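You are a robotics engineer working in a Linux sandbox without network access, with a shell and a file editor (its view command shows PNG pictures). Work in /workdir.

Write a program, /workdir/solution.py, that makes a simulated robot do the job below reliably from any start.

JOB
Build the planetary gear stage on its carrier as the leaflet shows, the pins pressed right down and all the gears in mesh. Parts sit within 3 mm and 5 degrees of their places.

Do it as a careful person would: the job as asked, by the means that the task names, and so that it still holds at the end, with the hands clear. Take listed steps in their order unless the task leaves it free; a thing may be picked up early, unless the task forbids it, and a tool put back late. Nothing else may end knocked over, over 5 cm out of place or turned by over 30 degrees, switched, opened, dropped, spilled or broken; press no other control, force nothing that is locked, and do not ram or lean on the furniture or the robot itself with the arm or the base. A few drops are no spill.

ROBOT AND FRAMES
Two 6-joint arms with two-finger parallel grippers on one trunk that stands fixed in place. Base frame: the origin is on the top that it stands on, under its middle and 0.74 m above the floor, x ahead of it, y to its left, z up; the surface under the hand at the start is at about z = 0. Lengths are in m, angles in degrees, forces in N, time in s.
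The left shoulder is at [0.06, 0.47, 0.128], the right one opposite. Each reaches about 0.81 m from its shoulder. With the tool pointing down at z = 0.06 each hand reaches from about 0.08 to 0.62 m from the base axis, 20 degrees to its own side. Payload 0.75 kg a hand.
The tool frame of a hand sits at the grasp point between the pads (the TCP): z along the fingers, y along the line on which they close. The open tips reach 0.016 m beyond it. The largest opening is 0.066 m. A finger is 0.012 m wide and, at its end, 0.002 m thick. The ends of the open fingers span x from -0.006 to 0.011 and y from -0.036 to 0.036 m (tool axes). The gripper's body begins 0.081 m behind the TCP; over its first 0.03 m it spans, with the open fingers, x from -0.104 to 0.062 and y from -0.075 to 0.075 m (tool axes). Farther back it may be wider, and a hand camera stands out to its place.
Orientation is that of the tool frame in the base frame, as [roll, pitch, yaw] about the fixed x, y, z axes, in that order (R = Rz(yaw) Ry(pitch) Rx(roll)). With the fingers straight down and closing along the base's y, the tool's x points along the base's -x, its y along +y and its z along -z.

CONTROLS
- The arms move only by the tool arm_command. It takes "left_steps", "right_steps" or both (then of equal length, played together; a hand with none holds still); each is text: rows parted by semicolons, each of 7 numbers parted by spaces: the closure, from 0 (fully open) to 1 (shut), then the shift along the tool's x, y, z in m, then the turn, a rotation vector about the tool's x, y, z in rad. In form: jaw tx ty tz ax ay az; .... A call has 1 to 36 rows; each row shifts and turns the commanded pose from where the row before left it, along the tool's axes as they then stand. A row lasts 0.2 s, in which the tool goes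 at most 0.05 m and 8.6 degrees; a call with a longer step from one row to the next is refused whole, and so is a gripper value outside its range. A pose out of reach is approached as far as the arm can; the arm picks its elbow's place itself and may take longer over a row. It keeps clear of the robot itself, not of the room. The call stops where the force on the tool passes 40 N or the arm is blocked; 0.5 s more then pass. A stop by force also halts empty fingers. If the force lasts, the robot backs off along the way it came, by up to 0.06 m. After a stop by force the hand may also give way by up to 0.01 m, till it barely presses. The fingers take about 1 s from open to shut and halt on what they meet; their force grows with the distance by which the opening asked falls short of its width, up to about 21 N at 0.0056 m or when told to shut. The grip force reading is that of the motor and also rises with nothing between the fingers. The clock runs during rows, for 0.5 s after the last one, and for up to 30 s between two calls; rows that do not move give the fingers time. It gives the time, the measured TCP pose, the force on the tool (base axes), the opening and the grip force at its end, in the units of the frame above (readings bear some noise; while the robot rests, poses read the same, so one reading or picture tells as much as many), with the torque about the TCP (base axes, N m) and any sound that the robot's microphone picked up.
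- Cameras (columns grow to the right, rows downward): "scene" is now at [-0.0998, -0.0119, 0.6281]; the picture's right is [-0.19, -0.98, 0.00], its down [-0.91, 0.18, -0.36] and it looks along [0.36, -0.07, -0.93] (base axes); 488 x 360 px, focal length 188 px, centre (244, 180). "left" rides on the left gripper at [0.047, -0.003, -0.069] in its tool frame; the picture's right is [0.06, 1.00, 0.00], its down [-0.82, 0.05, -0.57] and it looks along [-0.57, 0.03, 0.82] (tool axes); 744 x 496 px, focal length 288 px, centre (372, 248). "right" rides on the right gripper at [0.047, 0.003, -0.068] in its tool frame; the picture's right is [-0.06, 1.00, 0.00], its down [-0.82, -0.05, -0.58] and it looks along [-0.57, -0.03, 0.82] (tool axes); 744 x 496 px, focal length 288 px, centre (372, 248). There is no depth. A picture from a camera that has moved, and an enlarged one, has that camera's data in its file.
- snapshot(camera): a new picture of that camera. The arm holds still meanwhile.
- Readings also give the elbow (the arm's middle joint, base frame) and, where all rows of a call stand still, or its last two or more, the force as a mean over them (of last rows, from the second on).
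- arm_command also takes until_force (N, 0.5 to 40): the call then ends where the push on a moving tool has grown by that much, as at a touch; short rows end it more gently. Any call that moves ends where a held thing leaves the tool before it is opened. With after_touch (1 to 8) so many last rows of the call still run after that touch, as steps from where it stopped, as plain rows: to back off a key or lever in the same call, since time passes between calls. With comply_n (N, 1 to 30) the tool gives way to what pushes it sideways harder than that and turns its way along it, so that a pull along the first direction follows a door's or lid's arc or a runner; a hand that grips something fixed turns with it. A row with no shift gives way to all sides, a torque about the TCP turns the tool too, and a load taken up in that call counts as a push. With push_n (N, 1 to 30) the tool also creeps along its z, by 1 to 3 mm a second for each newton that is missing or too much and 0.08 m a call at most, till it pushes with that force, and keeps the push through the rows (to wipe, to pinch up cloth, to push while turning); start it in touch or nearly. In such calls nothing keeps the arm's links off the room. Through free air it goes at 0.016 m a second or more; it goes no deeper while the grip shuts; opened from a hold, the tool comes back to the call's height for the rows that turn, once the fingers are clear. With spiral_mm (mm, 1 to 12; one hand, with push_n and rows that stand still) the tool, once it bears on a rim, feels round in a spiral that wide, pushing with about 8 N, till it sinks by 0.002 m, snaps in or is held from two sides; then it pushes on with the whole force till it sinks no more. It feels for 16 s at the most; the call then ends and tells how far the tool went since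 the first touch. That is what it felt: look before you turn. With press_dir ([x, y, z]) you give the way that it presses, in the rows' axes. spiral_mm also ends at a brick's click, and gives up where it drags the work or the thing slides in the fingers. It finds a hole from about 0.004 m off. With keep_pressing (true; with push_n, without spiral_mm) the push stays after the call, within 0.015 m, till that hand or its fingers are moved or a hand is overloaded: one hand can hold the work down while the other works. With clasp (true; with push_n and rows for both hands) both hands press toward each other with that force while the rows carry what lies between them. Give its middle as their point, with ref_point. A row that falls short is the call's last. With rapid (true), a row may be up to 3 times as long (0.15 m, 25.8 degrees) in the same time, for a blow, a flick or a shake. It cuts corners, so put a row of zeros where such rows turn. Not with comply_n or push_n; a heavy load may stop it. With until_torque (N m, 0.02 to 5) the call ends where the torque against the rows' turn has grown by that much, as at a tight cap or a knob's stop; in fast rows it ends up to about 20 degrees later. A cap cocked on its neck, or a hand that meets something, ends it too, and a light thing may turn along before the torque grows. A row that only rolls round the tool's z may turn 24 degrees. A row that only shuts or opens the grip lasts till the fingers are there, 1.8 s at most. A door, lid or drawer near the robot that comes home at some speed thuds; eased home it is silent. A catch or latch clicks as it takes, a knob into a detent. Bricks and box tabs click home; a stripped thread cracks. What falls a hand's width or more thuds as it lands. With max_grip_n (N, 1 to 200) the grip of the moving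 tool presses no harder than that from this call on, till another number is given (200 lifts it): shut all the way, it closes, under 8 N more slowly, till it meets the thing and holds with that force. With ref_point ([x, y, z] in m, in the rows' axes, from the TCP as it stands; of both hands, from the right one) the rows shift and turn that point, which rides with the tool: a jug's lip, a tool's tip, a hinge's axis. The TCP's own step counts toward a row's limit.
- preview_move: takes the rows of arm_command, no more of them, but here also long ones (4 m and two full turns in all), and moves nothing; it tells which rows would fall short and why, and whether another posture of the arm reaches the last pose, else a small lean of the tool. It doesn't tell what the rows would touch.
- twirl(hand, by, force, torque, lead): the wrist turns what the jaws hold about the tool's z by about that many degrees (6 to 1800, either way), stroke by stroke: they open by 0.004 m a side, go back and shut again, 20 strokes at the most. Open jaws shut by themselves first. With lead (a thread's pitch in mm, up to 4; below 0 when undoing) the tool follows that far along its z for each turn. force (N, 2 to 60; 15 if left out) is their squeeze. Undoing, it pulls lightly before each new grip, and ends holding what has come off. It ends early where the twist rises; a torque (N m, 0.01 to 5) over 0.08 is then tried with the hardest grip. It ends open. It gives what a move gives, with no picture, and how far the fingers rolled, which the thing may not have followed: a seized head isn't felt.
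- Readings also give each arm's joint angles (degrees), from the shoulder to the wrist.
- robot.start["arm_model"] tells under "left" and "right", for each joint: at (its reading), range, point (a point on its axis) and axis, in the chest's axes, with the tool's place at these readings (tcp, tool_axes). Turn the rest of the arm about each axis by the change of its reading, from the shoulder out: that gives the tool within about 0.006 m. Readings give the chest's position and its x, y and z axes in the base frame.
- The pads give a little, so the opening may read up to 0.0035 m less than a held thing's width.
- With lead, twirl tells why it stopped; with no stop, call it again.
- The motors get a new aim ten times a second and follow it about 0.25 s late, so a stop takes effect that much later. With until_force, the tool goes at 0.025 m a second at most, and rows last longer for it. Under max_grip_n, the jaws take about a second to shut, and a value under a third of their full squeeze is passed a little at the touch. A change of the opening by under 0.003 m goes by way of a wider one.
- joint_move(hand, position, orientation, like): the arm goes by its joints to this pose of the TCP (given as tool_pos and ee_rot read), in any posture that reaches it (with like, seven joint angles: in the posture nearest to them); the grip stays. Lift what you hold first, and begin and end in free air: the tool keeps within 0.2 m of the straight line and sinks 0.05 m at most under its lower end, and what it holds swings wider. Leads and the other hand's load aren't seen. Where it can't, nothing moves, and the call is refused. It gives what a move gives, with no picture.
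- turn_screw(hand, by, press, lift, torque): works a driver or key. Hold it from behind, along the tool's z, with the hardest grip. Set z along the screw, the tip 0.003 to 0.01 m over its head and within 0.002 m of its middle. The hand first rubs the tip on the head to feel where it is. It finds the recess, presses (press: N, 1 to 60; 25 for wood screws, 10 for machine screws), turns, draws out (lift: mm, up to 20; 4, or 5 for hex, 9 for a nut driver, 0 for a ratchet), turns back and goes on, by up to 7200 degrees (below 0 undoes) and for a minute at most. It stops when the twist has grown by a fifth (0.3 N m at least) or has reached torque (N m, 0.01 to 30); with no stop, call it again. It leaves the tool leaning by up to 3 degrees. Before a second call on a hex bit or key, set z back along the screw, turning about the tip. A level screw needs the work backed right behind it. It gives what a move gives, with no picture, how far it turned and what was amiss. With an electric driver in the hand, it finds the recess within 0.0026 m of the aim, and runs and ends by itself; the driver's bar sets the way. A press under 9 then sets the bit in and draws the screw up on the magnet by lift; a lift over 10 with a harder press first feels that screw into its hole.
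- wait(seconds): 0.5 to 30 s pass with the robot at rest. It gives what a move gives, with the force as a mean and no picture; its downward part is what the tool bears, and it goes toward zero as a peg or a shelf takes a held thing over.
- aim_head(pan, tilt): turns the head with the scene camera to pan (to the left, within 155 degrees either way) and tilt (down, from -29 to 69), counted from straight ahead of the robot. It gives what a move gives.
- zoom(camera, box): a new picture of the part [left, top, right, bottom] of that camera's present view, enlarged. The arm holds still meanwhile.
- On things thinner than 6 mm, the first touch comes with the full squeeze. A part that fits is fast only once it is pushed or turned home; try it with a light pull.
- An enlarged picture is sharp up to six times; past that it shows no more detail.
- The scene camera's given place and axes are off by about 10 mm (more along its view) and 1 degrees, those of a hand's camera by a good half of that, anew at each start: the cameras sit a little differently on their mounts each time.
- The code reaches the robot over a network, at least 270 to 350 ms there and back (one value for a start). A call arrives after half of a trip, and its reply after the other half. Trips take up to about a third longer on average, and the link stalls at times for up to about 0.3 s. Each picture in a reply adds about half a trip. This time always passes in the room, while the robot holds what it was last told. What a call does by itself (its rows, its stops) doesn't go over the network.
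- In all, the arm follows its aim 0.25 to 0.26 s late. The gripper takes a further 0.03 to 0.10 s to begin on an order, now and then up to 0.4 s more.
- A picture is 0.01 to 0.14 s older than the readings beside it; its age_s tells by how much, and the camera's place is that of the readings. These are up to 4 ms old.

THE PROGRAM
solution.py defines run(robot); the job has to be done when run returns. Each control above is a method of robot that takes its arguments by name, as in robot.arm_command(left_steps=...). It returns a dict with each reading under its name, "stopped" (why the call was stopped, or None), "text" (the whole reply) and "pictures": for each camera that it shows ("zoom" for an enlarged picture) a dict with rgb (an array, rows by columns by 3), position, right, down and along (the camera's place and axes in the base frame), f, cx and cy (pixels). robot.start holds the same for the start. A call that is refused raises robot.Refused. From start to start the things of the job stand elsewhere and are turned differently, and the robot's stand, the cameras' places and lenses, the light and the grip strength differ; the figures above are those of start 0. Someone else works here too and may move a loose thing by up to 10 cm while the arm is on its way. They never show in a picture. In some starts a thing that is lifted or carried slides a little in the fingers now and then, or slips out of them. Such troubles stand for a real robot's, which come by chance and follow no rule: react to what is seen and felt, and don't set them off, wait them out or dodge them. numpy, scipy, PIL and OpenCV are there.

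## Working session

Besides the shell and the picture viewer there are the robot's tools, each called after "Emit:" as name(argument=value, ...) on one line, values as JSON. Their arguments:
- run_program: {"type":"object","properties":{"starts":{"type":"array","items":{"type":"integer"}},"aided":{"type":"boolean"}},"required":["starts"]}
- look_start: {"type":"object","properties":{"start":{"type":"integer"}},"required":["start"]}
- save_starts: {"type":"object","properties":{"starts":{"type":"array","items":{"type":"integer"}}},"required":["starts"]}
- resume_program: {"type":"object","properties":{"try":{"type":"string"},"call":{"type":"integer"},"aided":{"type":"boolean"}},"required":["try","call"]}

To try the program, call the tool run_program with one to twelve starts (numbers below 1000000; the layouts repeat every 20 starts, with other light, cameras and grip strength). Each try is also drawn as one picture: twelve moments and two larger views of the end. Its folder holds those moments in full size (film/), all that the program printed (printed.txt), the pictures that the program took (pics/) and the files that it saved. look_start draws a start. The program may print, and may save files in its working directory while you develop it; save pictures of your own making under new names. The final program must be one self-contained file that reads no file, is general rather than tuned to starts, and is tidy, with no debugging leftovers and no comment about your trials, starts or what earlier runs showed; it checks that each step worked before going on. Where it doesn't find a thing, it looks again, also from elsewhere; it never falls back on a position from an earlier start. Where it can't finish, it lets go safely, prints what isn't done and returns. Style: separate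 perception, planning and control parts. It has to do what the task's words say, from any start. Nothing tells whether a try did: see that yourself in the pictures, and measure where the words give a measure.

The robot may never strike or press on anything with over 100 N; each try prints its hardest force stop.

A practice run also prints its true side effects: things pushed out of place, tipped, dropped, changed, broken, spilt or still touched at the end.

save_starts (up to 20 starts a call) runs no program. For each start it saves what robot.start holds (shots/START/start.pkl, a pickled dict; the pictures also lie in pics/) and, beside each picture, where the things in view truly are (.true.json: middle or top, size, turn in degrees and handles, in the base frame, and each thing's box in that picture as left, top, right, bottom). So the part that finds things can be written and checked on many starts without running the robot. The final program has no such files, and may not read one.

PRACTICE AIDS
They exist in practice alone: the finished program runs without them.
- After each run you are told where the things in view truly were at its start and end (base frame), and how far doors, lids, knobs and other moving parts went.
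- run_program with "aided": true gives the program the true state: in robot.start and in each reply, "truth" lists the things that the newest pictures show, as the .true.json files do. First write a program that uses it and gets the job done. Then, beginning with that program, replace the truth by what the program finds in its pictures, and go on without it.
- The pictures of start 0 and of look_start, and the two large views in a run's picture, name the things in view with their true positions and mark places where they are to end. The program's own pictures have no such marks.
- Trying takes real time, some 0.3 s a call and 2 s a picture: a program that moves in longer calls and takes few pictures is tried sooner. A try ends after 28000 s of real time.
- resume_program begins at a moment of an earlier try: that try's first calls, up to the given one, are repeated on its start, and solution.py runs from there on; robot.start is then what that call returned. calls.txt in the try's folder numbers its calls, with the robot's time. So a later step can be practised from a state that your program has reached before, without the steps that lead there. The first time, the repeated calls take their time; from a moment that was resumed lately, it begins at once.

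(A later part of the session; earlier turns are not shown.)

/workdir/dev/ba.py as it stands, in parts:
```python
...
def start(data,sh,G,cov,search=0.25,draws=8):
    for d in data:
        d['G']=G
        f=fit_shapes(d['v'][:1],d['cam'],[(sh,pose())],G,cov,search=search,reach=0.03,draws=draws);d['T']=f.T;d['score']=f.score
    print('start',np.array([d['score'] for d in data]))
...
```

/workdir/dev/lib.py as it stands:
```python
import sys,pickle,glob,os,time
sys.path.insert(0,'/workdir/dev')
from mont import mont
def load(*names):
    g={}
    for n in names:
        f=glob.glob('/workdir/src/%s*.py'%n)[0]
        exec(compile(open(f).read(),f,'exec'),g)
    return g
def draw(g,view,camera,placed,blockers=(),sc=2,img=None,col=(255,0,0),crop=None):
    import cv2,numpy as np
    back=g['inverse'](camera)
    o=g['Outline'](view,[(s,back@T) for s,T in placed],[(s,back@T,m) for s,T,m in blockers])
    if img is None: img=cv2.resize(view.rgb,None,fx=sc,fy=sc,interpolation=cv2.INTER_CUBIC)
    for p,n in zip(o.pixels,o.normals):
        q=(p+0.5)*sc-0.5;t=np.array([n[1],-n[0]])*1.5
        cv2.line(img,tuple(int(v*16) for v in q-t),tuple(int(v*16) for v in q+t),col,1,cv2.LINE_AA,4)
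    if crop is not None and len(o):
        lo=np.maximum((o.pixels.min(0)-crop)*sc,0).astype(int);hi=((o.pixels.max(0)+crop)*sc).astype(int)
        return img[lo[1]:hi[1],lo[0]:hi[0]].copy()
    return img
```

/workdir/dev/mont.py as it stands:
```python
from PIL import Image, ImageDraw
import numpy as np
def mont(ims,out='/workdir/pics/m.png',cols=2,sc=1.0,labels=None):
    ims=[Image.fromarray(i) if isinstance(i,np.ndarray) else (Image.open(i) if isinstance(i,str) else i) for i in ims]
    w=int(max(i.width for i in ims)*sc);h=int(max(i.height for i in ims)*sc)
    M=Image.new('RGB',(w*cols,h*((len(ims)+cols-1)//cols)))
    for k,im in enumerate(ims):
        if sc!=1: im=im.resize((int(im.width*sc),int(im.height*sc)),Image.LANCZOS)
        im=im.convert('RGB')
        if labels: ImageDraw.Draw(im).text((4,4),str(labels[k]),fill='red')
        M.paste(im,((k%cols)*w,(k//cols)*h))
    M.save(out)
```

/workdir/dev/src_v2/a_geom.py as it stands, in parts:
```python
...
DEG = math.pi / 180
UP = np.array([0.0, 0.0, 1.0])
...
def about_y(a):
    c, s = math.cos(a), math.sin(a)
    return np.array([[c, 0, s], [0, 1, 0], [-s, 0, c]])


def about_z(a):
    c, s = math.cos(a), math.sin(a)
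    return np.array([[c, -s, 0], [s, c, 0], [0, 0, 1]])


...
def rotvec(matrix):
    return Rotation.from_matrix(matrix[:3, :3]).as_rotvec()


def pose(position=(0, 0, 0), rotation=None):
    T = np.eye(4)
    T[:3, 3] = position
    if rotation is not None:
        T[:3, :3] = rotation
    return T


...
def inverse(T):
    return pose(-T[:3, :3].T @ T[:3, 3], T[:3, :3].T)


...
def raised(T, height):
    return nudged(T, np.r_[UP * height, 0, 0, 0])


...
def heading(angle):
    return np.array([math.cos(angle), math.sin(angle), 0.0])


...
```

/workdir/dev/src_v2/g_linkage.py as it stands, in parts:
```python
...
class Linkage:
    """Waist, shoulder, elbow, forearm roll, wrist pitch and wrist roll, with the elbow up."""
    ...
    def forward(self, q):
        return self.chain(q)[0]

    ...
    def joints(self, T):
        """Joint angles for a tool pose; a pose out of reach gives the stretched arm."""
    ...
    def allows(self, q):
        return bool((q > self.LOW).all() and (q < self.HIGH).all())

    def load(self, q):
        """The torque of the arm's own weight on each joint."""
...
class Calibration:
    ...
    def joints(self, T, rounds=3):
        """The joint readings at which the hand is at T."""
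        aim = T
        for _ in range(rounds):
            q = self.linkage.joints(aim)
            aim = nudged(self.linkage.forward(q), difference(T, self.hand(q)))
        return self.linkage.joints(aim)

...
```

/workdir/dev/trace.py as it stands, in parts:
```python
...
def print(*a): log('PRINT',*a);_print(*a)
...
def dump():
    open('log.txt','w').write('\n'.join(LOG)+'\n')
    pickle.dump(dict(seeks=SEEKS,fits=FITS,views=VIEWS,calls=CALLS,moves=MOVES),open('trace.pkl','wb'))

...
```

```bash
cd /workdir; cat dev/trace.py dev/x1.py dev/x7.py dev/build.py dev/dry.py
```

```text
import pickle,time,traceback,functools
LOG=[];FITS=[];CALLS=[];STATE={'clock':0,'pic':0,'truth':None}
np.set_printoptions(precision=2,suppress=True,linewidth=220)
def log(*a):
    LOG.append('%6.1f c%d p%d '%(STATE['clock'],len(CALLS),STATE['pic'])+' '.join(str(x) for x in a))
def mmdeg(d): return np.r_[d[:3]*1e3,d[3:]/DEG]
SHAPES={id(k.shape):k.name for k in(PIN,BUSH,PLANET,RING,SUN,PLATE)};SHAPES.update({id(FIXTURE):'fixture',id(RACK):'rack',id(STAND):'stand'})
class Spy:
    def __init__(s,r): s.r=r;s.start=r.start;s.Refused=r.Refused
    def __getattr__(s,n):
        def f(**k):
            cut=False
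            if n=='arm_command' and STATE.get('drop') is not None:
                key=next(iter(k));rows=k[key].split(';')
                if STATE['drop']<len(rows)-1:
                    d=STATE['drop'];op=STATE['open'];rows=rows[:d]+[op+' '+r.split(None,1)[1] for r in rows[d:d+3]];k={key:';'.join(rows)};cut=True;STATE['drop']=None
                else: STATE['drop']=max(STATE['drop']-len(rows),0)
            rep=getattr(s.r,n)(**k)
            if cut: rep=dict(rep,stopped='practice drop: the held thing left the tool');rep[key[:-5]+'gripper_width']=0.0
            STATE['clock']=rep.get('clock',STATE['clock'])
            if rep.get('pictures'): STATE['pic']+=1
            if rep.get('truth'): STATE['truth']=rep['truth']
            CALLS.append((n,k,{a:b for a,b in rep.items() if a!='pictures'}))
            if rep.get('stopped'): log('STOPPED',rep['stopped'])
            for w in('heard','left the tool','short'):
                if w in rep.get('text',''): log('TEXT',[l[:160] for l in rep['text'].split('\n') if w in l][:2]);break
            return rep
        return f
_fit=fit_shapes
def _pack(s): return SHAPES.get(id(s)) or dict(s.__dict__)
_View=View.__init__
VIEWS=[]
def _vi(self,p):
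    _View(self,p);self.n=len(VIEWS);VIEWS.append({k:(cv2.imencode('.png',np.ascontiguousarray(self.rgb))[1] if k=='rgb' else p[k]) for k in('rgb','position','right','down','along','f','cx','cy')})
View.__init__=_vi
_reduced=View.reduced
def _red(self,f):
    r=_reduced(self,f);VIEWS.pop();r.n=self.n;r.small=f;return r
View.reduced=_red
SHAPES.update({id(k.lying):'lying '+k.name for k in(PIN,BUSH,SUN)})
def fit_shapes(sights,members,guess,covariance,blockers=(),**k):
    f=_fit(sights,members,guess,covariance,blockers,**k);views=[sights[0][0]];camera=sights[0][1]
    if len(sights)==1 and (views[0].size[0]<1100 or _pack(members[0][0])=='stand'):
        FITS.append(dict(view=views[0].n,small=getattr(views[0],'small',None),camera=camera,members=[(_pack(s),T) for s,T in members],guess=guess,cov=covariance,blockers=[(_pack(s),T,m) for s,T,m in blockers],k=k,T=f.T,score=f.score,count=f.count))
        n=_pack(members[0][0])
        log('  fit#%d v%d'%(len(FITS)-1,views[0].n),n if isinstance(n,str) else 'fingers','%.2f n%d'%(f.score,f.count),mmdeg(difference(f.T,guess)))
    return f
def traced(cls,name,after=None,before=None):
    old=getattr(cls,name)
    def f(self,*a,**k):
        if before: log(name,before(self,*a,**k))
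        try: r=old(self,*a,**k)
        except Trouble as t: log(name,'TROUBLE',t);raise
        if after: log(name,'->',after(self,r,*a,**k))
        return r
    setattr(cls,name,f)
def _poise(s,r,T,point,height,*a,**k):
    e,turn,sl=s.miss(T,point);return r,mmdeg(e),'h %.1f'%(-turn*sl[2,1]*1e3),k
traced(Arm,'poise',_poise)
traced(Arm,'set_fingers',lambda s,r,w,**k:'%.1f -> %.1f'%(w*1e3,s.width*1e3))
traced(Arm,'lower',lambda s,r,T,*a:(r,mmdeg(difference(s.hand,T)),s.force))
traced(Arm,'dip',lambda s,r,T,*a:(r,mmdeg(difference(s.hand,T)),s.force))
traced(Worker,'inspect',lambda s,r,p,home:(r,mmdeg(difference(p.T,home))))
traced(Worker,'press',lambda s,r,p:s.arm.heard)
traced(Job,'install',None,lambda s,k,h:(k.name,h[:3,3]*1e3))
traced(Bench,'survey',lambda s,r,o:[(p.kind.name,(p.T[:2,3]*1e3).round().tolist()) for p in s.loose])
traced(Arm,'wriggle',lambda s,r,T,*a:(r,mmdeg(difference(s.hand,T)),s.force))
traced(Worker,'travel',lambda s,r,g,*a:(s.arm.name,mmdeg(difference(s.arm.hand,g)),'q',(s.arm.q/DEG).round(0)))
traced(Worker,'calibrate',lambda s,r:(s.arm.calibration.values[:8]/DEG,s.arm.calibration.values[8:14]*1e3,s.arm.calibration.values[14:]/DEG))
traced(Worker,'pick',lambda s,r,*a:mmdeg(difference(s.arm.grip,inverse(a[1]))),lambda s,p,G:(s.arm.name,p.kind.name,p.T[:3,3]*1e3,'tilt %.0f'%(180-lean(G)/DEG)))
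traced(Worker,'_sight_grip',lambda s,r,*a,**k:('foot',(s.arm.hand@s.arm.grip)[:3,3]*1e3,'lean %.1f'%(lean(s.arm.hand@s.arm.grip)/DEG)))
traced(Eye,'turn_to_mesh',lambda s,r:'%.1f'%(r/DEG))
traced(Eye,'tooth_phase',lambda s,r,k,T:'%s %.0f %.2f'%(k.name,np.angle(r)/DEG,abs(r)))
def _look_for(s,r,kind,spot,wide):
    SEEKS.append(dict(kind=kind.name,spot=spot,wide=wide,view=s.eye.view.n,T=r.T,score=r.score,truth=STATE['truth'],cams=LOOKS[-2:],bench=(s.bench.fixture,s.bench.rack,s.bench.card.__dict__,[(p.kind.name,p.T,p.rest) for p in s.bench.loose],[(p.kind.name,p.T,p.rest) for p in s.bench.built])))
    if r.T is None: return 'nothing',truth_near(spot,0.08)
    m=(r.T@kind.middle)[:3,3];return '%.2f'%r.score,m*1e3,'lean %.0f'%(lean(r.T)/DEG),truth_near(m,0.025)
SEEKS=[];LOOKS=[]
_look=Eye.look
def _lk(s,*a,**k): _look(s,*a,**k);LOOKS.append((s.view.n,s.arm.camera))
Eye.look=_lk
traced(Worker,'look_for',_look_for,lambda s,k,p,w:(k.name,p*1e3,w))
traced(Worker,'set_down',lambda s,r,*a:(s.bench.loose[-1].T[:3,3]*1e3,lean(s.bench.loose[-1].T)/DEG),lambda s,*a:s.arm.part.kind.name)
traced(Worker,'release',lambda s,r,w:(r.T[:3,3]*1e3,'lean %.1f'%(lean(r.T)/DEG)))
traced(Overview,'strange_spots',lambda s,r,t:np.array(r).reshape(-1,3)[:,:2].round(3).tolist())
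traced(Job,'step',lambda s,r,k,home:('TRUTH',home[:3,3]*1e3,[t for t in truth_near(home[:3,3],0.015) if k.name in t[0].replace('planet pin','pin')]),lambda s,k,h:save_state(s,len(s.bench.built)))
_print=print
def print(*a): log('PRINT',*a);_print(*a)
def arm_drop(arm,rows): STATE['drop']=rows;STATE['open']='%.3f'%max(0,1-(arm.part.kind.width+0.014)/WIDEST)
MOVES=[]
_follow=Arm.follow
def _fo(s,path,push=None):
    q0,l0=s.q.copy(),s.lead.copy();r=_follow(s,path,push)
    MOVES.append(dict(arm=s.name,q0=q0,lead0=l0,path=np.array(path),push=push,q1=s.q.copy(),lead1=s.lead.copy(),call=len(CALLS),load=s.part and s.part.kind.name,ok=r));return r
Arm.follow=_fo
def truth_near(p,r=0.03):
    T=STATE['truth'] or []
    if isinstance(T,dict): T=T.get('things',[])
    return [(t['name'],t['centre'],t.get('tilt'),t.get('foot_top_z')) for t in T if np.linalg.norm(np.array(t['centre'][:2])-p[:2])<r]
def dump():
    open('log.txt','w').write('\n'.join(LOG)+'\n')
    pickle.dump(dict(seeks=SEEKS,fits=FITS,views=VIEWS,calls=CALLS,moves=MOVES),open('trace.pkl','wb'))

KINDS={k.name:k for k in(PIN,BUSH,PLANET,RING,SUN,PLATE)}
def save_state(job,n):
    b=job.bench;P=lambda p:p and (p.kind.name,p.T,p.rest)
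    st=dict(n=n,call=len(CALLS),fixture=b.fixture,rack=b.rack,card=b.card.__dict__,loose=[P(p) for p in b.loose],built=[P(p) for p in b.built],workers=[])
    for w in job.workers:
        a=w.arm;fv=a.first_view
        st['workers'].append(dict(parked=w.parked,arm={k:getattr(a,k) for k in('q','width','force','lead','closure','mount','reported_mount','grip')},part=P(a.part),cal={k:v for k,v in a.calibration.__dict__.items() if k!='linkage'}))
    st['start']={k:v for k,v in job.robot.start.items() if k!='truth'};st['start']['pictures']={k:dict(v) for k,v in st['start']['pictures'].items()}
    pickle.dump(st,open('ckpt%s.pkl'%n,'wb'));log('CKPT',n,'call',len(CALLS))
def load_state(robot,path):
    st=pickle.load(open(path,'rb'));spy=Spy(robot);spy.start=st['start'];job=Job(spy);b=job.bench
    P=lambda p:p and Part(KINDS[p[0]],p[1],p[2])
    b.fixture,b.rack,b.loose,b.built=st['fixture'],st['rack'],[P(p) for p in st['loose']],[P(p) for p in st['built']];b.card.__dict__.update(st['card'])
    for w,s in zip(job.workers,st['workers']):
        w.parked=s['parked'];w.arm.__dict__.update(s['arm']);w.arm.part=P(s['part']);w.arm.calibration.__dict__.update(s['cal'])
    return job,st['n']
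_run=run
def run(robot):
    t0=time.time()
    try: _run(Spy(robot))
    except Exception: log(traceback.format_exc());_print(LOG[-1][-250:])
    dump();_print('real %.0f'%(time.time()-t0))
# practice only: go on after a drop of the sun in an earlier try
def run(robot):
    t0=time.time();job,n=load_state(robot,'/workdir/runs/027_start114/ckpt10.pkl');b=job.bench
    b.loose=[p for p in b.loose if p.kind is not SUN];b.lost_at=np.array([0.121,-0.222,0])
    for w in job.workers:
        w.arm._read(robot.start);w.arm.lead=np.zeros(6);w.arm.closure=float(np.clip(1-w.arm.width/WIDEST,0,1));w.parked=False
    try:
        for kind,spot in LEAFLET[n:]: job.step(kind,b.fixture@pose(spot+UP*kind.seat))
        job.clear_away()
    except Exception: log(traceback.format_exc());_print(LOG[-1][-250:])
    dump();_print('real %.0f'%(time.time()-t0))
import sys,glob
# usage: build.py [extra dev files...]; '-only a_,e_' restricts the src parts
args=sys.argv[1:]
parts=sorted(glob.glob('/workdir/src/*.py'))
if args and args[0]=='-only':
    parts=[p for p in parts if p.split('/')[-1][:2] in args[1].split(',')];args=args[2:]
open('/workdir/solution.py','w').write(''.join(open(p).read() for p in parts)+''.join('\n\n'+open(a).read() for a in args))
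# kinematic dry run of the planner on the true layouts
from lib import *
import json
g=load('a_','b_','c_','d_','e_','f_','g_','h_','i_','j_');globals().update(g)
np.set_printoptions(precision=2,suppress=True,linewidth=220)
def world(n,rng):
    class R: start=pickle.load(open(f'/workdir/shots/{n}/start.pkl','rb'));Refused=Exception
    job=Job(R);W=pickle.load(open('/workdir/dev/layouts.pkl','rb'))[n];b=job.bench
    b.fixture,b.rack=W['fixture'],W['rack'];b.card.__dict__.update(W['card']);b.loose=[Part({k.name:k for k in(PIN,BUSH,PLANET,RING,SUN,PLATE)}[k],T,r if isinstance(r,str) else 'rack' if k in('pin','sun') else 'bench') for k,T,r in W['loose']]
    for w in job.workers:
        a=w.arm;a.calibration.values[:6]=rng.normal(0,[1,1,1,1.5,2,3])*DEG;a.calibration.sightings=[0]*3
        def follow(path,push=None,a=a):
            if len(path): a.q=path[-1]
            return True
        a.follow=follow
    return job
def grab(job,arm,part,G,rng):
    kind=part.kind;w=[w for w in job.workers if w.arm is arm][0];job.take_turn(w);arm.width=kind.opening
    w.travel(raised(part.T@G,0.06));c0=job.planner.costs(arm,[part.T@G],kind.opening,0.06,part)[0]
    arm.part,arm.grip=part,nudged(inverse(G),rng.normal(0,[1,0,1,10,20,10])*MM);job.bench.loose.remove(part);arm.width=kind.width;arm.move(raised(part.T@G,0.025))
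    return w,c0
if __name__=='__main__':
  for n in map(int,sys.argv[2:]) if sys.argv[2:] else range(20):
    rng=np.random.default_rng(n+100*int(sys.argv[1]));job=world(n,rng);line='%d:'%n;t0=time.time()
    try:
        for w in job.workers: w.park()
        for kind,spot in LEAFLET:
            home=job.bench.fixture@pose(spot+UP*kind.seat)
            arm,part,G=job.planner.choose_grasp([w.arm for w in job.workers],[p for p in job.bench.loose if p.kind is kind],[home],TILTS)
            if arm is None: raise Trouble('no grasp '+kind.name)
            w,c0=grab(job,arm,part,G,rng)
            goal=job.planner.choose_place(arm,[home])
            if goal is None: raise Trouble('no place '+kind.name)
            c1=job.planner.costs(arm,[goal],kind.width+6*MM,kind.hover,overlap=4*MM)[0]
            w.travel(raised(goal,kind.hover),10*MM);arm.part=None;part.T=home;job.bench.built.append(part)
            line+=' %s%s%.0f(%.0f,%.0f)'%(kind.name[:3],arm.name[0].upper(),180-lean(G)/DEG,c0,c1)
        for w in job.workers: w.park()
    except Trouble as t: line+=' !!! %s'%t
    print(line,'%.0fs'%(time.time()-t0),flush=True)
```

```bash
cd /workdir; cat > solution.py <<'EOF'
def run(robot):
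    print(robot.start["text"])
EOF
```

```text
(no output)
```

Emit:
resume_program(try="029_start419", call=220)

```text
start 419: the program ran to its end; ended at 472 s after 0 calls; force stops 0; side effects: none; picture: runs/030_start419/film.png
truly, at the start (base frame, m): flanged bronze bush middle [0.052, 0.138, 0.008], turned -116.0 degrees; planet gear middle [0.101, -0.173, 0.007], turned -86.0 degrees; flanged bronze bush middle [-0.002, 0.169, 0.008], turned -94.0 degrees; planet gear middle [0.057, -0.263, 0.007], turned -90.0 degrees; flanged bronze bush middle [-0.023, 0.259, 0.008], turned -91.0 degrees; planet gear middle [0.005, -0.339, 0.007], turned -109.0 degrees; sun gear shaft middle [0.215, -0.389, 0.036], turned -90.0 degrees; carrier plate middle [0.148, 0.317, 0.01], turned -72.0 degrees; ring gear middle [0.228, 0.14, 0.007], turned -65.0 degrees; planet pin middle [0.215, -0.251, 0.024], turned -90.0 degrees; planet pin middle [0.215, -0.293, 0.024], turned -90.0 degrees; planet pin middle [0.215, -0.335, 0.024], turned -90.0 degrees; steel parts dish middle [0.495, 0.43, 0.021], turned -90.0 degrees; paint brush middle [0.515, -0.51, 0.008], turned -76.0 degrees; gear stage leaflet middle [0.474, -0.053, 0.133], turned -99.0 degrees
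truly, at the end (base frame, m): flanged bronze bush middle [0.133, -0.079, 0.034], turned 169.0 degrees; planet gear middle [0.134, -0.022, 0.035], turned -84.0 degrees; planet gear middle [0.183, -0.051, 0.035], turned -106.0 degrees; planet gear middle [0.005, -0.339, 0.007], turned -109.0 degrees; sun gear shaft middle [0.215, -0.389, 0.036], turned -90.0 degrees; carrier plate middle [0.148, 0.317, 0.01], turned -72.0 degrees; ring gear middle [0.228, 0.14, 0.007], turned -65.0 degrees; planet pin middle [0.133, -0.079, 0.034], turned -60.0 degrees; steel parts dish middle [0.495, 0.43, 0.021], turned -90.0 degrees
clock: 472.0
left_tool_pos: [0.3593, 0.4711, 0.3357]
left_ee_rot: [179.9, 1.1, -179.9]
left_force: [-0.3, -0.1, 0.2]
left_wrist_torque: [-0.06, 0.02, 0.0]
left_gripper_width: 0.0478
left_finger_force: 0.0
left_joint angles: [-0.2, -8.8, 0.0, 78.9, -0.1, 108.7, -0.2]
left_elbow: [0.0731, 0.4701, 0.434]
right_tool_pos: [-0.0055, -0.3379, 0.0548]
right_ee_rot: [176.7, -1.2, -93.0]
right_force: [-0.3, 0.3, 3.4]
right_wrist_torque: [-0.15, -0.14, 0.01]
right_gripper_width: 0.058
right_finger_force: 0.0
right_joint angles: [111.6, -31.8, 0.0, 154.1, 4.2, 57.6, 22.4]
right_elbow: [0.1001, -0.5702, 0.4141]
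right hand out of reach, approached as far as the arm can: row 3 (row 3: the arm would meet the robot's body; short by 0.012 m and 0.0 degrees)
right joints allow a turn about the tool's z of: [0.0, -60.0]
chest position: [-0.0001, 0.0001, 0.1281]
chest axes: [[1.0, 0.0, 0.0], [0.0, 1.0, 0.0], [0.0, 0.0, 1.0]]
head pan, tilt: [0.1, 68.8]
```

```bash
cd /workdir; python3 dev/build.py; cmp solution.py dev/solution_v2.py && echo restored
```

```text
restored
```

```bash
cd /workdir; grep -n -B3 -A8 "STAND *=" src/*.py; cat dev/x_prev.py; grep -rl "robot's body" runs/*/log.txt runs/*/printed.txt 2>/dev/null; cat src/a_geom.py | sed -n 1,123p
```

```text
src/c_parts.py-272-           leans=[0, 14, 28, 42, 58, 80, 107], lying=lying_sun_shape(), teeth=Teeth(-15, 26, 13.1, 15.4))
src/c_parts.py-273-PLATE = Kind("plate", plate_shape(), 45.3, 20, width=27.8, grip=9, seat=42.5, hover=45, gates=[33.5, 11.5],
src/c_parts.py-274-             play=1.2 * DEG, leans=[0, 14, 30, 46], period=120 * DEG)
src/c_parts.py:275:FIXTURE, RACK, STAND = fixture_shape(), rack_shape(), stand_shape()
src/c_parts.py-276-
src/c_parts.py-277-# The parts in the leaflet's order, each with its place on the carrier.
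src/c_parts.py-278-LEAFLET = ([(kind, station) for kind in (PIN, BUSH, PLANET) for station in STATIONS]
src/c_parts.py-279-           + [(kind, np.zeros(3)) for kind in (RING, SUN, PLATE)])
import pickle,time
def run(robot):
    out=[]
    h='right';sg=-1
    rd=lambda r,h:pose(r[h+'_tool_pos'],Rotation.from_euler('xyz',r[h+'_ee_rot'],degrees=True).as_matrix())
    C={h:rd(robot.start,h) for h in('left','right')}
    def txt(h,Ts):
        rows=[];A=C[h]
        for T in Ts:
            D=inverse(A)@T;A=T;rows.append([0,*D[:3,3],*rotvec(D)])
        return {h+'_steps':'; '.join(' '.join('%.7f'%v for v in x) for x in rows)}
    def go(h,T,n=25):
        d=difference(T,C[h]);r=robot.arm_command(**txt(h,[nudged(C[h],d*(i+1)/n) for i in range(n)]));C[h]=T;print(r['text'][:200]);return r
    dn=lambda p,yaw:pose(p,about_z(yaw*DEG)@about_y(math.pi))
    go(h,dn([0.2,-0.25,0.2],60))
    t0=time.time()
    for ang in(-90,-45,0,-130):
      for z in(0.02,0.06,0.12):
        for rel in (0,45,90,135,180,-135,-90,-45):
            if ang!=-90 and rel%90: continue
            # rel 0: the camera points away from the trunk
            yaw=ang+180+rel
            u=heading(ang*DEG)
            Ts=[dn([0.2,-0.25,0.2],60+wrap(yaw-60,360)/2)]+[dn(u*d+UP*z,yaw) for d in np.arange(0.21,0.05,-0.005)]
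            try: r=robot.preview_move(**txt(h,Ts))
            except robot.Refused as e: print('refused',e);continue
            out.append((ang,z,rel,r))
    print(time.time()-t0)
    pics=[]
    go('left',dn([0.22,0.2,0.12],-90))
    for T in(pose([0.25,-0.2,0.2],about_z(140*DEG)@about_y(130*DEG)),pose([0.22,-0.1,0.16],about_z(90*DEG)@about_y(120*DEG))):
        go(h,T);pics.append(robot.snapshot(camera=h)['pictures'][h])
    go('left',dn([0.22,0.2,0.12],0));pics.append(robot.snapshot(camera=h)['pictures'][h])
    go(h,pose([0.0,-0.25,0.2],about_z(90*DEG)@about_y(125*DEG)));pics.append(robot.snapshot(camera=h)['pictures'][h])
    pickle.dump((out,[dict(p) for p in pics]),open('prev.pkl','wb'))
runs/018_start100/log.txt
runs/018_start102/log.txt
runs/018_start105/log.txt
runs/018_start107/log.txt
runs/004_start1/printed.txt
runs/030_start419/printed.txt
"""Builds the planetary gear stage on its carrier: pins, bushes, planets, ring, sun and top plate.

Perception fits edge models of the things to the cameras' pictures: the head camera finds them on the
bench, and the hands' cameras measure each part, its seat in the fingers and its place in the stage.
Planning chooses arm, grasp and route, clear of everything that is known. Control calibrates each arm
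on the fixture, poises a part over its guides, feels it down and checks by sight that it sits.
A part that has gone missing is looked for, stood up if it has toppled, and fitted anew.
"""

import itertools
import math

import cv2
import numpy as np
from scipy.ndimage import median_filter
from scipy.spatial import ConvexHull
from scipy.spatial.transform import Rotation

MM = 1e-3
DEG = math.pi / 180
UP = np.array([0.0, 0.0, 1.0])


# ======================================================================================
# Geometry: poses are 4 x 4 matrices, lengths are in metres, angles in radians
# ======================================================================================

def rot(vector):
    return cv2.Rodrigues(np.array(vector, float).reshape(3, 1))[0]


def about_y(a):
    c, s = math.cos(a), math.sin(a)
    return np.array([[c, 0, s], [0, 1, 0], [-s, 0, c]])


def about_z(a):
    c, s = math.cos(a), math.sin(a)
    return np.array([[c, -s, 0], [s, c, 0], [0, 0, 1]])


def tipped(angle, way):
    """The rotation that makes the z axis lean by an angle toward a bearing."""
    return about_z(way) @ about_y(angle) @ about_z(-way)


def ways_to_lean(angle, count):
    """Bearings that are evenly spread for a lean: count of them for a right angle, one for no lean."""
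    return np.linspace(0, 2 * math.pi, max(round(count * math.sin(angle)), 1), endpoint=False)


def rotvec(matrix):
    return Rotation.from_matrix(matrix[:3, :3]).as_rotvec()


def pose(position=(0, 0, 0), rotation=None):
    T = np.eye(4)
    T[:3, 3] = position
    if rotation is not None:
        T[:3, :3] = rotation
    return T


def upright(x, y, z=0.0, yaw=0.0):
    return pose((x, y, z), about_z(yaw))


def inverse(T):
    return pose(-T[:3, :3].T @ T[:3, 3], T[:3, :3].T)


def carry(T, points):
    return np.asarray(points, float) @ T[:3, :3].T + T[:3, 3]


def nudged(T, step):
    """T shifted by step[:3] and turned about its own origin by step[3:], both in the outer frame."""
    return pose(T[:3, 3] + step[:3], rot(step[3:]) @ T[:3, :3])


def difference(A, B):
    """The step that nudges B to A."""
    return np.r_[A[:3, 3] - B[:3, 3], rotvec(A[:3, :3] @ B[:3, :3].T)]


def raised(T, height):
    return nudged(T, np.r_[UP * height, 0, 0, 0])


def unit(v):
    return v / np.maximum(np.linalg.norm(v, axis=-1, keepdims=True), 1e-12)


def heading(angle):
    return np.array([math.cos(angle), math.sin(angle), 0.0])


def bearing(v):
    return math.atan2(v[1], v[0])


def wrap(angle, period=2 * math.pi):
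    return (angle + period / 2) % period - period / 2


def lean(T):
    """Angle between the z axis of a pose and the vertical."""
    return math.acos(np.clip(T[2, 2], -1, 1))


def turn_between(a, b):
    axis = np.cross(a, b)
    return rot(unit(axis) * math.atan2(np.linalg.norm(axis), a @ b))


def levelled(T, height=0.0):
    """The upright pose that shares with T the point at this height on its axis."""
    R = turn_between(T[:3, 2], UP) @ T[:3, :3]
    return pose(carry(T, UP * height) - UP * height, R)


def ease(share):
    return 0.5 - 0.5 * math.cos(math.pi * share)
```

```bash
cd /workdir; cat src/c_parts.py; ls runs/029_start419/ runs/029_start419/film
```

```text
# ======================================================================================
# Perception: the things of the job, drawn in millimetres, standing on their origins
# ======================================================================================

STATIONS = [33 * MM * heading(k * 120 * DEG) for k in range(3)]     # the carrier's outer holes
RACK_SLOTS = np.array([(-69, 0, 4), (-27, 0, 4), (15, 0, 4), (69, 0, 6)]) * MM      # three pins, then the sun
SUN_TEETH = 19 * MM * UP                                            # their middle, in the sun's frame
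FINGERTIP = np.array([3.0, 0.0, 18.0]) * MM                         # between the tips, in the hand's frame
PAD = FINGERTIP - 4 * MM * UP                                       # where the fingers hold things
WIDEST = 66 * MM


def pin_shape():
    s = Shape()
    s.circle(4.9, 40, count=20)
    s.circle(6, 38.6, count=20)
    s.circle(6, 0.7, count=32)
    s.barrel(6, 2, 38, count=14)
    s.tube(0, 6, 0.5, 38.8)
    return s.in_metres()


def bush_shape():
    s = Shape()
    s.circle(12, 1.4, count=40)
    s.circle(12, 0.6, BLUER, count=40)
    s.circle(9, 15.6, count=28)
    s.circle(8.3, 16.5, count=28)
    s.circle(6.65, 16.5, LIGHTER, count=24)
    s.circle(6.2, 15.9, count=16)
    s.barrel(9, 3, 15, count=5)
    s.tube(6.1, 9, 0, 15.8)
    s.tube(6.1, 12, 0, 1.6)
    return s.in_metres()


def planet_shape():
    s = Shape()
    s.circle(15.4, 14, count=54)
    s.circle(9.95, 14)
    s.circle(9.2, 13.2, count=24)
    s.circle(9.2, 1.0, count=24)
    s.tube(9.2, 19.2, 0.5, 12)
    s.tube(9.2, 15.5, 0.5, 13.4)
    return s.in_metres()


def sun_shape():
    s = Shape()
    s.circle(4.55, 60, count=20)
    s.circle(6, 58.3, count=20)
    s.barrel(6, 27, 58, count=12)
    s.circle(12.4, 26, DARKER, count=45)
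    s.tube(0, 6, 26, 58.5)
    s.tube(0, 16.2, 12, 24)
    s.tube(0, 5, 0, 12)
    return s.in_metres()


def ring_shape():
    s = Shape()
    s.circle(62, 13.4, count=90)
    s.circle(62, 1.0, LIGHTER, count=90)
    s.circle(54.35, 14, count=90)
    s.tube(49.5, 62, 0, 13.5)
    return s.in_metres()


def plate_shape():
    s = Shape()
    rim = []
    for k in range(3):
        here, beyond, out = (heading((k * 120 + turn) * DEG) for turn in (0, 120, 60))
        for radius, z in ((12.3, 5.2), (11.4, 6.2)):
            s.circle(radius, z, at=33 * here, count=8, arc=((k * 120 - 60) * DEG, (k * 120 + 60) * DEG))
            s.line(33 * here + radius * out + z * UP, 33 * beyond + radius * out + z * UP, out, count=16)
        s.circle(6.7, 6.0, at=33 * here, count=20)
        rim += [33 * here + 12.3 * heading((k * 120 + turn) * DEG) for turn in (-60, -20, 20, 60)]
    s.circle(13.85, 19.8)
    s.circle(6.85, 20, count=24)
    s.barrel(13.9, 8, 18, count=4)
    s.prism(rim, 0, 5.2)
    s.tube(6.2, 13.9, 0, 19.3)
    return s.in_metres()


def lying_pin_shape():
    """Lying steel mirrors the bench at its sides: what shows is a warm band, narrower than the part."""
    s = Shape(enough=0.28)
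    s.barrel(5, 2, 38, BLUER, count=18)
    s.circle(4.6, 39.7, BLUER, count=24, facing=3)
    s.circle(4.6, 0.3, BLUER, count=24, facing=-3)
    s.tube(0, 5, 0.3, 39.7)
    return s.in_metres()


def lying_bush_shape():
    s = Shape()
    s.barrel(9, 3, 15.5, BLUER, count=10)
    s.circle(8.5, 16.4, BLUER, count=28, facing=3)
    s.circle(11.8, 0.1, BLUER, count=40, facing=-3)
    s.circle(12, 1.6, count=40)
    s.circle(6.2, 0, count=16)
    s.circle(6.65, 16.5, count=16)
    s.tube(6.1, 9, 0, 15.8)
    s.tube(6.1, 12, 0, 1.6)
    return s.in_metres()


def lying_sun_shape():
    s = Shape(enough=0.28)
    s.barrel(5, 28, 58, BLUER, count=16)
    s.barrel(15.9, 14, 24, BLUER, count=6)
    s.barrel(4.2, 1.5, 11, BLUER, count=5)
    s.circle(4.8, 59.2, BLUER, count=20, facing=3)
    s.circle(4.2, 0.6, BLUER, count=12, facing=-3)
    s.circle(12.4, 26, count=24)
    s.tube(0, 5, 26, 59.2)
    s.tube(0, 15.1, 13, 25)
    s.tube(0, 4.2, 0.6, 12)
    return s.in_metres()


def fixture_shape():
    """The base plate with its three posts, and the carrier; its x axis points at an outer hole."""
    s = Shape()
    s.circle(45.05, 26, count=70)
    s.circle(45.95, 24.7, DARKER, count=70)
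    s.tube(0, 45.8, 10, 24.6)
    for at, bore in [((0, 0), 5.1)] + [(station / MM, 6.08) for station in STATIONS]:
        s.circle(bore, 24.7, LIGHTER, at=at, count=20)
        s.circle(bore + 0.95, 26, at=at, count=14)
        s.hole(bore, at)
    for k in range(3):
        u = heading((k * 120 + 60) * DEG)
        v = np.cross(UP, u)
        top = [52.8 * u - 9.1 * v, 74.2 * u - 9.1 * v, 74.2 * u + 9.1 * v, 52.8 * u + 9.1 * v]
        for a, b, out in zip(top, np.roll(top, -1, 0), (-v, u, v, -u)):
            s.line(a + 0.12 * (b - a) + 26.9 * UP, b + 0.12 * (a - b) + 26.9 * UP, out, count=7)
        s.prism(top, 10, 26.9)
        s.circle(3.97, 34.05, at=66.4 * u, count=12)
        s.tube(0, 3.9, 27, 34, at=66.4 * u)
        s.tube(0, 2, 34, 38, at=66.4 * u)
    for k in range(4):
        u, v = heading(k * 90 * DEG), heading((k + 1) * 90 * DEG)
        s.line(81.45 * u - 70 * v + 9.8 * UP, 81.45 * u + 70 * v + 9.8 * UP, u, count=24)
        s.circle(4.55, 10.5, LIGHTER, at=68.1 * (u + v), count=12)
    s.prism([(x, y) for x in (-81.6, 81.6) for y in (-81.6, 81.6)], -10, 9.5)
    return s.in_metres()


def rack_shape():
    s = Shape()
    for side in (-1, 1):
        s.line((-85, 16 * side, 15.5), (85, 16 * side, 15.5), (0, side, 0), DARKER, count=40)
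        s.line((89 * side, -11, 15.5), (89 * side, 11, 15.5), (side, 0, 0), DARKER, count=8)
        s.circle(4.6, 6.5, LIGHTER, at=(97 * side, 0), count=12)
    for slot in RACK_SLOTS[:3]:
        s.circle(7.25, 15.6, LIGHTER, at=slot / MM, count=16)
    for slot in RACK_SLOTS:
        s.hole(6.2, slot / MM)
    s.prism([(x, y) for x in (-89, 89) for y in (-16, 16)], 0, 15.6)
    s.prism([(x, y) for x in (-104, 104) for y in (-17, 17)], 0, 5)
    return s.in_metres()


def finger_corners(width, z):
    """Corners of both fingers' sections at a height z along the hand, in metres."""
    back = FINGERTIP[2] - z
    return np.array([[(x, side * (width / 2 + y), z) for x in (-2 * MM - 0.363 * back, 8 * MM + 0.189 * back)
                      for y in (0.1 * back, 1.5 * MM + 0.478 * back)] for side in (-1, 1)])


def finger_shape(width):
    s = Shape()
    tips, middles, roots = (finger_corners(width, z * MM) for z in (18, -17, -60))
    for side, tip, middle, root in zip((-1, 1), tips, middles, roots):
        s.line(tip[0], tip[2], UP, LIGHTER, count=12)
        s.line(tip[2] + [0, side * 0.4 * MM, 0], tip[3] - [0, side * 0.4 * MM, 0], (1, 0, 0), LIGHTER, 3, 2)
        s.line(tip[0], middle[0], (-1, 0, 0), LIGHTER, count=24)
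        s.line(tip[3], tip[3] + 0.85 * (middle[3] - tip[3]), (0.3, side, 0.5), LIGHTER, count=24)
        s.block(np.r_[tip, root])
        s.block(np.r_[middle, root, root + [0, side * 0.06, 0]])
    return s


def stand_shape():
    """The robot's foot, the pole that leans back from it to the head, and the bases of both arms."""
    s = Shape()
    s.tube(0, 50, 0, 55)
    s.tube(0, 38, 55, 110)
    s.block([22 * heading(k * 45 * DEG) + centre for k in range(8) for centre in ((0, 0, 100), (-85, 0, 520))])
    for side in (-1, 1):
        centre = np.array([60, 470 * side, 0])
        for out in (heading(-side * 90 * DEG), heading(-side * 135 * DEG)):
            along = 36 * np.cross(UP, out)
            s.line(centre + 102 * out - along, centre + 102 * out + along, out, LIGHTER, count=30)
        s.prism([centre + 109 * heading((22.5 + 45 * k) * DEG) for k in range(8)], 0, 22)
        s.prism([centre + (x, y, 0) for x in (-200, 0) for y in (-50, 50)], 0, 70)
        s.tube(0, 70, 22, 170, at=centre)
    return s.in_metres()


class Teeth:
    """The flat ridges at the height z on a gear's tooth ends, between two radii.

    A gear's phase is count times its turn on the carrier, plus offset. Gears of like phase mesh.
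    """

    def __init__(self, count, z, inner, outer, offset=0.0):
        angles = np.linspace(0, 2 * math.pi, 24 * abs(count), endpoint=False)
        self.count = count
        self.points = np.array([r * heading(a) + z * UP for r in np.linspace(inner, outer, 4) for a in angles]) * MM
        self.phases = np.tile(count * angles + offset, 4)


class Kind:
    """A kind of part, with its measures given in millimetres.

    The fingers hold it by a wall of the given width, whose middle is wall from its axis, with their
    tips at the height grip. In the stage it stands at the height seat. It is clear of all at hover
    above that, and on its way down it has to find its guides at the heights gates, turned right
    within play. period is the turn that brings it onto itself (0 for a round part). After a fall
    it may rest at about one of its leans (in degrees), and may look like lying if it has toppled.
    """

    def __init__(self, name, shape, radius, height, width, grip, seat, hover, gates, play, leans, lying=None,
                 wall=0.0, period=0.0, teeth=None):
        self.name, self.shape, self.lying = name, shape, lying
        self.period, self.play, self.teeth = period, play, teeth
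        self.radius, self.height, self.width = radius * MM, height * MM, width * MM
        self.grip, self.seat, self.hover, self.wall = grip * MM, seat * MM, hover * MM, wall * MM
        self.gates, self.leans = np.array(gates) * MM, np.array(leans) * DEG
        self.opening = self.width + 20 * MM         # of the fingers, for a pick
        self.parting = self.width + 6 * MM          # of the fingers, for letting go in the stage
        self.middle = pose(UP * self.height / 2)
        walls = [r * heading(a) + UP * z for _, inner, outer, *ends in shape.tubes for r in (inner, outer)
                 for a in np.arange(0, 360, 30) * DEG for z in np.linspace(*ends, 4)]
        self.surface = np.r_[walls, shape.samples[::4, :3]]

    def shapes_at(self, T):
        return [self.shape] + [self.lying] * (self.lying is not None and lean(T) > 35 * DEG)

    def centre(self, T):
        return carry(T, UP * self.height / 2)

    def lowest(self, T):
        return carry(T, self.surface)[:, 2].min()

    def resting(self, angle, way, spin=0.0):
        """The pose of its middle when it rests over the origin, leaning by an angle toward way."""
        R = tipped(angle, way) @ about_z(spin)
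        return pose(-UP * self.lowest(pose(rotation=R) @ inverse(self.middle)), R)

    def resting_poses(self):
        spins = np.arange(0, self.period, 12 * DEG) if self.period else [0]
        return [self.resting(angle, way, spin) for angle in self.leans for spin in spins
                for way in ways_to_lean(angle, 32)]


PIN = Kind("pin", pin_shape(), 6, 40, width=12, grip=21, seat=14, hover=30, gates=[12], play=4 * DEG,
           leans=[0, 90], lying=lying_pin_shape())
BUSH = Kind("bush", bush_shape(), 12, 16.5, width=18, grip=6, seat=26, hover=40, gates=[28], play=4 * DEG,
            leans=[0, 25, 60, 180, 102], lying=lying_bush_shape())
PLANET = Kind("planet", planet_shape(), 19.5, 14, width=38.5, grip=4, seat=28, hover=37, gates=[14.5], play=3 * DEG,
              leans=[0, 18, 36], teeth=Teeth(18, 14, 16.1, 18.6, math.pi))
RING = Kind("ring", ring_shape(), 62, 14, width=12.5, grip=3, seat=28, hover=26, gates=[14], play=1.2 * DEG,
            leans=[0, 10, 20], wall=55.7, teeth=Teeth(51, 14, 51, 53.8))
SUN = Kind("sun", sun_shape(), 16.5, 60, width=12, grip=42, seat=16, hover=32, gates=[14, 10], play=3 * DEG,
           leans=[0, 14, 28, 42, 58, 80, 107], lying=lying_sun_shape(), teeth=Teeth(-15, 26, 13.1, 15.4))
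PLATE = Kind("plate", plate_shape(), 45.3, 20, width=27.8, grip=9, seat=42.5, hover=45, gates=[33.5, 11.5],
             play=1.2 * DEG, leans=[0, 14, 30, 46], period=120 * DEG)
FIXTURE, RACK, STAND = fixture_shape(), rack_shape(), stand_shape()

# The parts in the leaflet's order, each with its place on the carrier.
LEAFLET = ([(kind, station) for kind in (PIN, BUSH, PLANET) for station in STATIONS]
           + [(kind, np.zeros(3)) for kind in (RING, SUN, PLATE)])
runs/029_start419/:
calls.txt
film
film.png
pics
printed.txt
solution.py

runs/029_start419/film:
00_0s.png
01_30s.png
02_57s.png
03_85s.png
04_113s.png
05_143s.png
06_174s.png
07_222s.png
08_281s.png
09_361s.png
10_453s.png
11_538s.png
```

```bash
cd /workdir; grep -h "robot's body" runs/018_start10[0257]/log.txt | cut -c1-260 | head; ls runs/*/prev.pkl; grep -l prev.pkl dev/*.py; python3 - <<'EOF'
import pickle,glob
out,_=pickle.load(open(glob.glob('/workdir/runs/*/prev.pkl')[0],'rb'))
print(out[0][3]['text'][:1500]); print(out[0][3].keys())
EOF
```

```text
1093.6 c433 p132 TEXT ["right hand out of reach, approached as far as the arm can: row 19 (row 19: the arm would meet the robot's body; short by 0.005 m and 3.0 degrees)"]
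1152.3 c443 p133 TEXT ["right hand out of reach, approached as far as the arm can: row 32 (row 32: the arm would meet the robot's body; short by 0.005 m and 0.0 degrees)"]
2137.5 c601 p196 TEXT ["right hand out of reach, approached as far as the arm can: row 19 (row 19: the arm would meet the robot's body; short by 0.006 m and 3.0 degrees)"]
2231.9 c617 p199 TEXT ["right hand out of reach, approached as far as the arm can: row 18 (row 18: the arm would meet the robot's body; short by 0.005 m and 4.0 degrees)"]
2486.6 c662 p216 TEXT ["right hand out of reach, approached as far as the arm can: row 19 (row 19: the arm would meet the robot's body; short by 0.007 m and 4.0 degrees)"]
2541.4 c672 p217 TEXT ["right hand out of reach, approached as far as the arm can: row 19 (row 19: the arm would meet the robot's body; short by 0.004 m and 3.0 degrees)"]
2836.0 c724 p237 TEXT ["right hand out of reach, approached as far as the arm can: row 21 (row 21: the arm would meet the robot's body; short by 0.005 m and 3.0 degrees)"]
2932.4 c739 p240 TEXT ["right hand out of reach, approached as far as the arm can: row 19 (row 19: the arm would meet the robot's body; short by 0.006 m and 4.0 degrees)"]
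 802.1 c203 p70 TEXT ["right hand out of reach, approached as far as the arm can: row 17 (row 17: the arm would meet the robot's body; short by 0.005 m and 3.0 degrees)"]
1167.3 c290 p92 TEXT ["right hand out of reach, approached as far as the arm can: row 17 (row 17: the arm would meet the robot's body; short by 0.006 m and 3.0 degrees)"]
runs/007_start1/prev.pkl
dev/x_prev.py
right hand would fall short: row 18, 19, 20, 21, 22, 23, 24, 25, 26, 27, 28, 29, 30, 31, 32, 33 (row 18: the arm would meet the robot's body; short by 0.004 m and 0.0 degrees; no clear posture reaches the last pose from here; it does with the tool turned by [21.0, 21.0, 0.0] degrees about the base axes)
dict_keys(['stopped', 'text', 'right hand would fall short', 'pictures'])
```

```bash
cd /workdir; cat > dev/x8.py <<'EOF'
# practice only: where the robot refuses to go near its own body
import pickle,time
def run(robot):
    rng=np.random.default_rng(0);out=[];t0=time.time()
    rd=lambda r,h:pose(r[h+'_tool_pos'],Rotation.from_euler('xyz',r[h+'_ee_rot'],degrees=True).as_matrix())
    for k in range(700):
        h='right' if k%4 else 'left';sg=-1 if h=='right' else 1
        L=Linkage([0.06,0.47*sg,0.128]);C=rd(robot.start,h);q0=L.joints(C)
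        own=k%3>0
        for _ in range(200):
            ang=-sg*rng.uniform(0,140)*DEG if own else sg*rng.uniform(0,130)*DEG
            c=np.array([0.06,0.47*sg,0]) if own else np.zeros(3)
            z=rng.choice([0.015,0.03,0.05,0.08,0.12,0.18]);tilt=rng.choice([0,0,0,10,-10,20,-20,30,-30,-50,50,-65])
            R=about_z(rng.uniform(0,360)*DEG)@about_y(math.pi+tilt*DEG)
            Ts=[pose(c+heading(ang)*d+UP*z,R) for d in np.arange(30)*-0.006+0.24]
            qs=[L.joints(T) for T in Ts]
            if all(L.allows(q) for q in qs[:12]): break
        else: continue
        hi=L.joints(raised(Ts[0],0.1))
        path=[L.forward(q0+(hi-q0)*s) for s in(0.2,0.4,0.6,0.8,1)]+Ts
        rows=[];A=C
        for T in path:
            D=inverse(A)@T;A=T;rows.append([0,*D[:3,3],*rotvec(D)])
        try: r=robot.preview_move(**{h+'_steps':'; '.join(' '.join('%.7f'%v for v in x) for x in rows)})
        except robot.Refused as e: print('refused',e);continue
        out.append((h,own,ang,z,tilt,np.array(path),r['text']))
        if time.time()-t0>420: break
    print(len(out),time.time()-t0)
    pickle.dump(out,open('prev2.pkl','wb'))
EOF
python3 dev/build.py dev/x8.py
```

```text
(no output)
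```

Emit:
run_program(starts=[419])

```text
start 419: the program ran to its end; ended at 221 s after 687 calls; force stops 0; side effects: none; picture: runs/031_start419/film.png
truly, at the start (base frame, m): flanged bronze bush middle [0.052, 0.138, 0.008], turned -116.0 degrees; planet gear middle [0.101, -0.173, 0.007], turned -86.0 degrees; flanged bronze bush middle [-0.002, 0.169, 0.008], turned -94.0 degrees; planet gear middle [0.057, -0.263, 0.007], turned -90.0 degrees; flanged bronze bush middle [-0.023, 0.259, 0.008], turned -91.0 degrees; planet gear middle [0.005, -0.339, 0.007], turned -109.0 degrees; sun gear shaft middle [0.215, -0.389, 0.036], turned -90.0 degrees; carrier plate middle [0.148, 0.317, 0.01], turned -72.0 degrees; ring gear middle [0.228, 0.14, 0.007], turned -65.0 degrees; planet pin middle [0.215, -0.251, 0.024], turned -90.0 degrees; planet pin middle [0.215, -0.293, 0.024], turned -90.0 degrees; planet pin middle [0.215, -0.335, 0.024], turned -90.0 degrees; steel parts dish middle [0.495, 0.43, 0.021], turned -90.0 degrees; paint brush middle [0.515, -0.51, 0.008], turned -76.0 degrees; gear stage leaflet middle [0.474, -0.053, 0.133], turned -99.0 degrees
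truly, at the end (base frame, m): flanged bronze bush middle [0.052, 0.138, 0.008], turned -116.0 degrees; planet gear middle [0.101, -0.173, 0.007], turned -86.0 degrees; flanged bronze bush middle [-0.002, 0.169, 0.008], turned -94.0 degrees; planet gear middle [0.057, -0.263, 0.007], turned -90.0 degrees; flanged bronze bush middle [-0.023, 0.259, 0.008], turned -91.0 degrees; planet gear middle [0.005, -0.339, 0.007], turned -109.0 degrees; sun gear shaft middle [0.215, -0.389, 0.036], turned -90.0 degrees; carrier plate middle [0.148, 0.317, 0.01], turned -72.0 degrees; ring gear middle [0.228, 0.14, 0.007], turned -65.0 degrees; planet pin middle [0.215, -0.251, 0.024], turned -90.0 degrees; planet pin middle [0.215, -0.293, 0.024], turned -90.0 degrees; planet pin middle [0.215, -0.335, 0.024], turned -90.0 degrees; steel parts dish middle [0.495, 0.43, 0.021], turned -90.0 degrees; paint brush middle [0.515, -0.51, 0.008], turned -76.0 degrees; gear stage leaflet middle [0.474, -0.053, 0.133], turned -99.0 degrees
687 420.46008014678955
```

```bash
cd /workdir; python3 dev/build.py; cmp solution.py dev/solution_v2.py && echo restored; cat dev/lib.py | head -30
```

```text
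restored
import sys,pickle,glob,os,time
sys.path.insert(0,'/workdir/dev')
from mont import mont
def load(*names):
    g={}
    for n in names:
        f=glob.glob('/workdir/src/%s*.py'%n)[0]
        exec(compile(open(f).read(),f,'exec'),g)
    return g
def draw(g,view,camera,placed,blockers=(),sc=2,img=None,col=(255,0,0),crop=None):
    import cv2,numpy as np
    back=g['inverse'](camera)
    o=g['Outline'](view,[(s,back@T) for s,T in placed],[(s,back@T,m) for s,T,m in blockers])
    if img is None: img=cv2.resize(view.rgb,None,fx=sc,fy=sc,interpolation=cv2.INTER_CUBIC)
    for p,n in zip(o.pixels,o.normals):
        q=(p+0.5)*sc-0.5;t=np.array([n[1],-n[0]])*1.5
        cv2.line(img,tuple(int(v*16) for v in q-t),tuple(int(v*16) for v in q+t),col,1,cv2.LINE_AA,4)
    if crop is not None and len(o):
        lo=np.maximum((o.pixels.min(0)-crop)*sc,0).astype(int);hi=((o.pixels.max(0)+crop)*sc).astype(int)
        return img[lo[1]:hi[1],lo[0]:hi[0]].copy()
    return img
```

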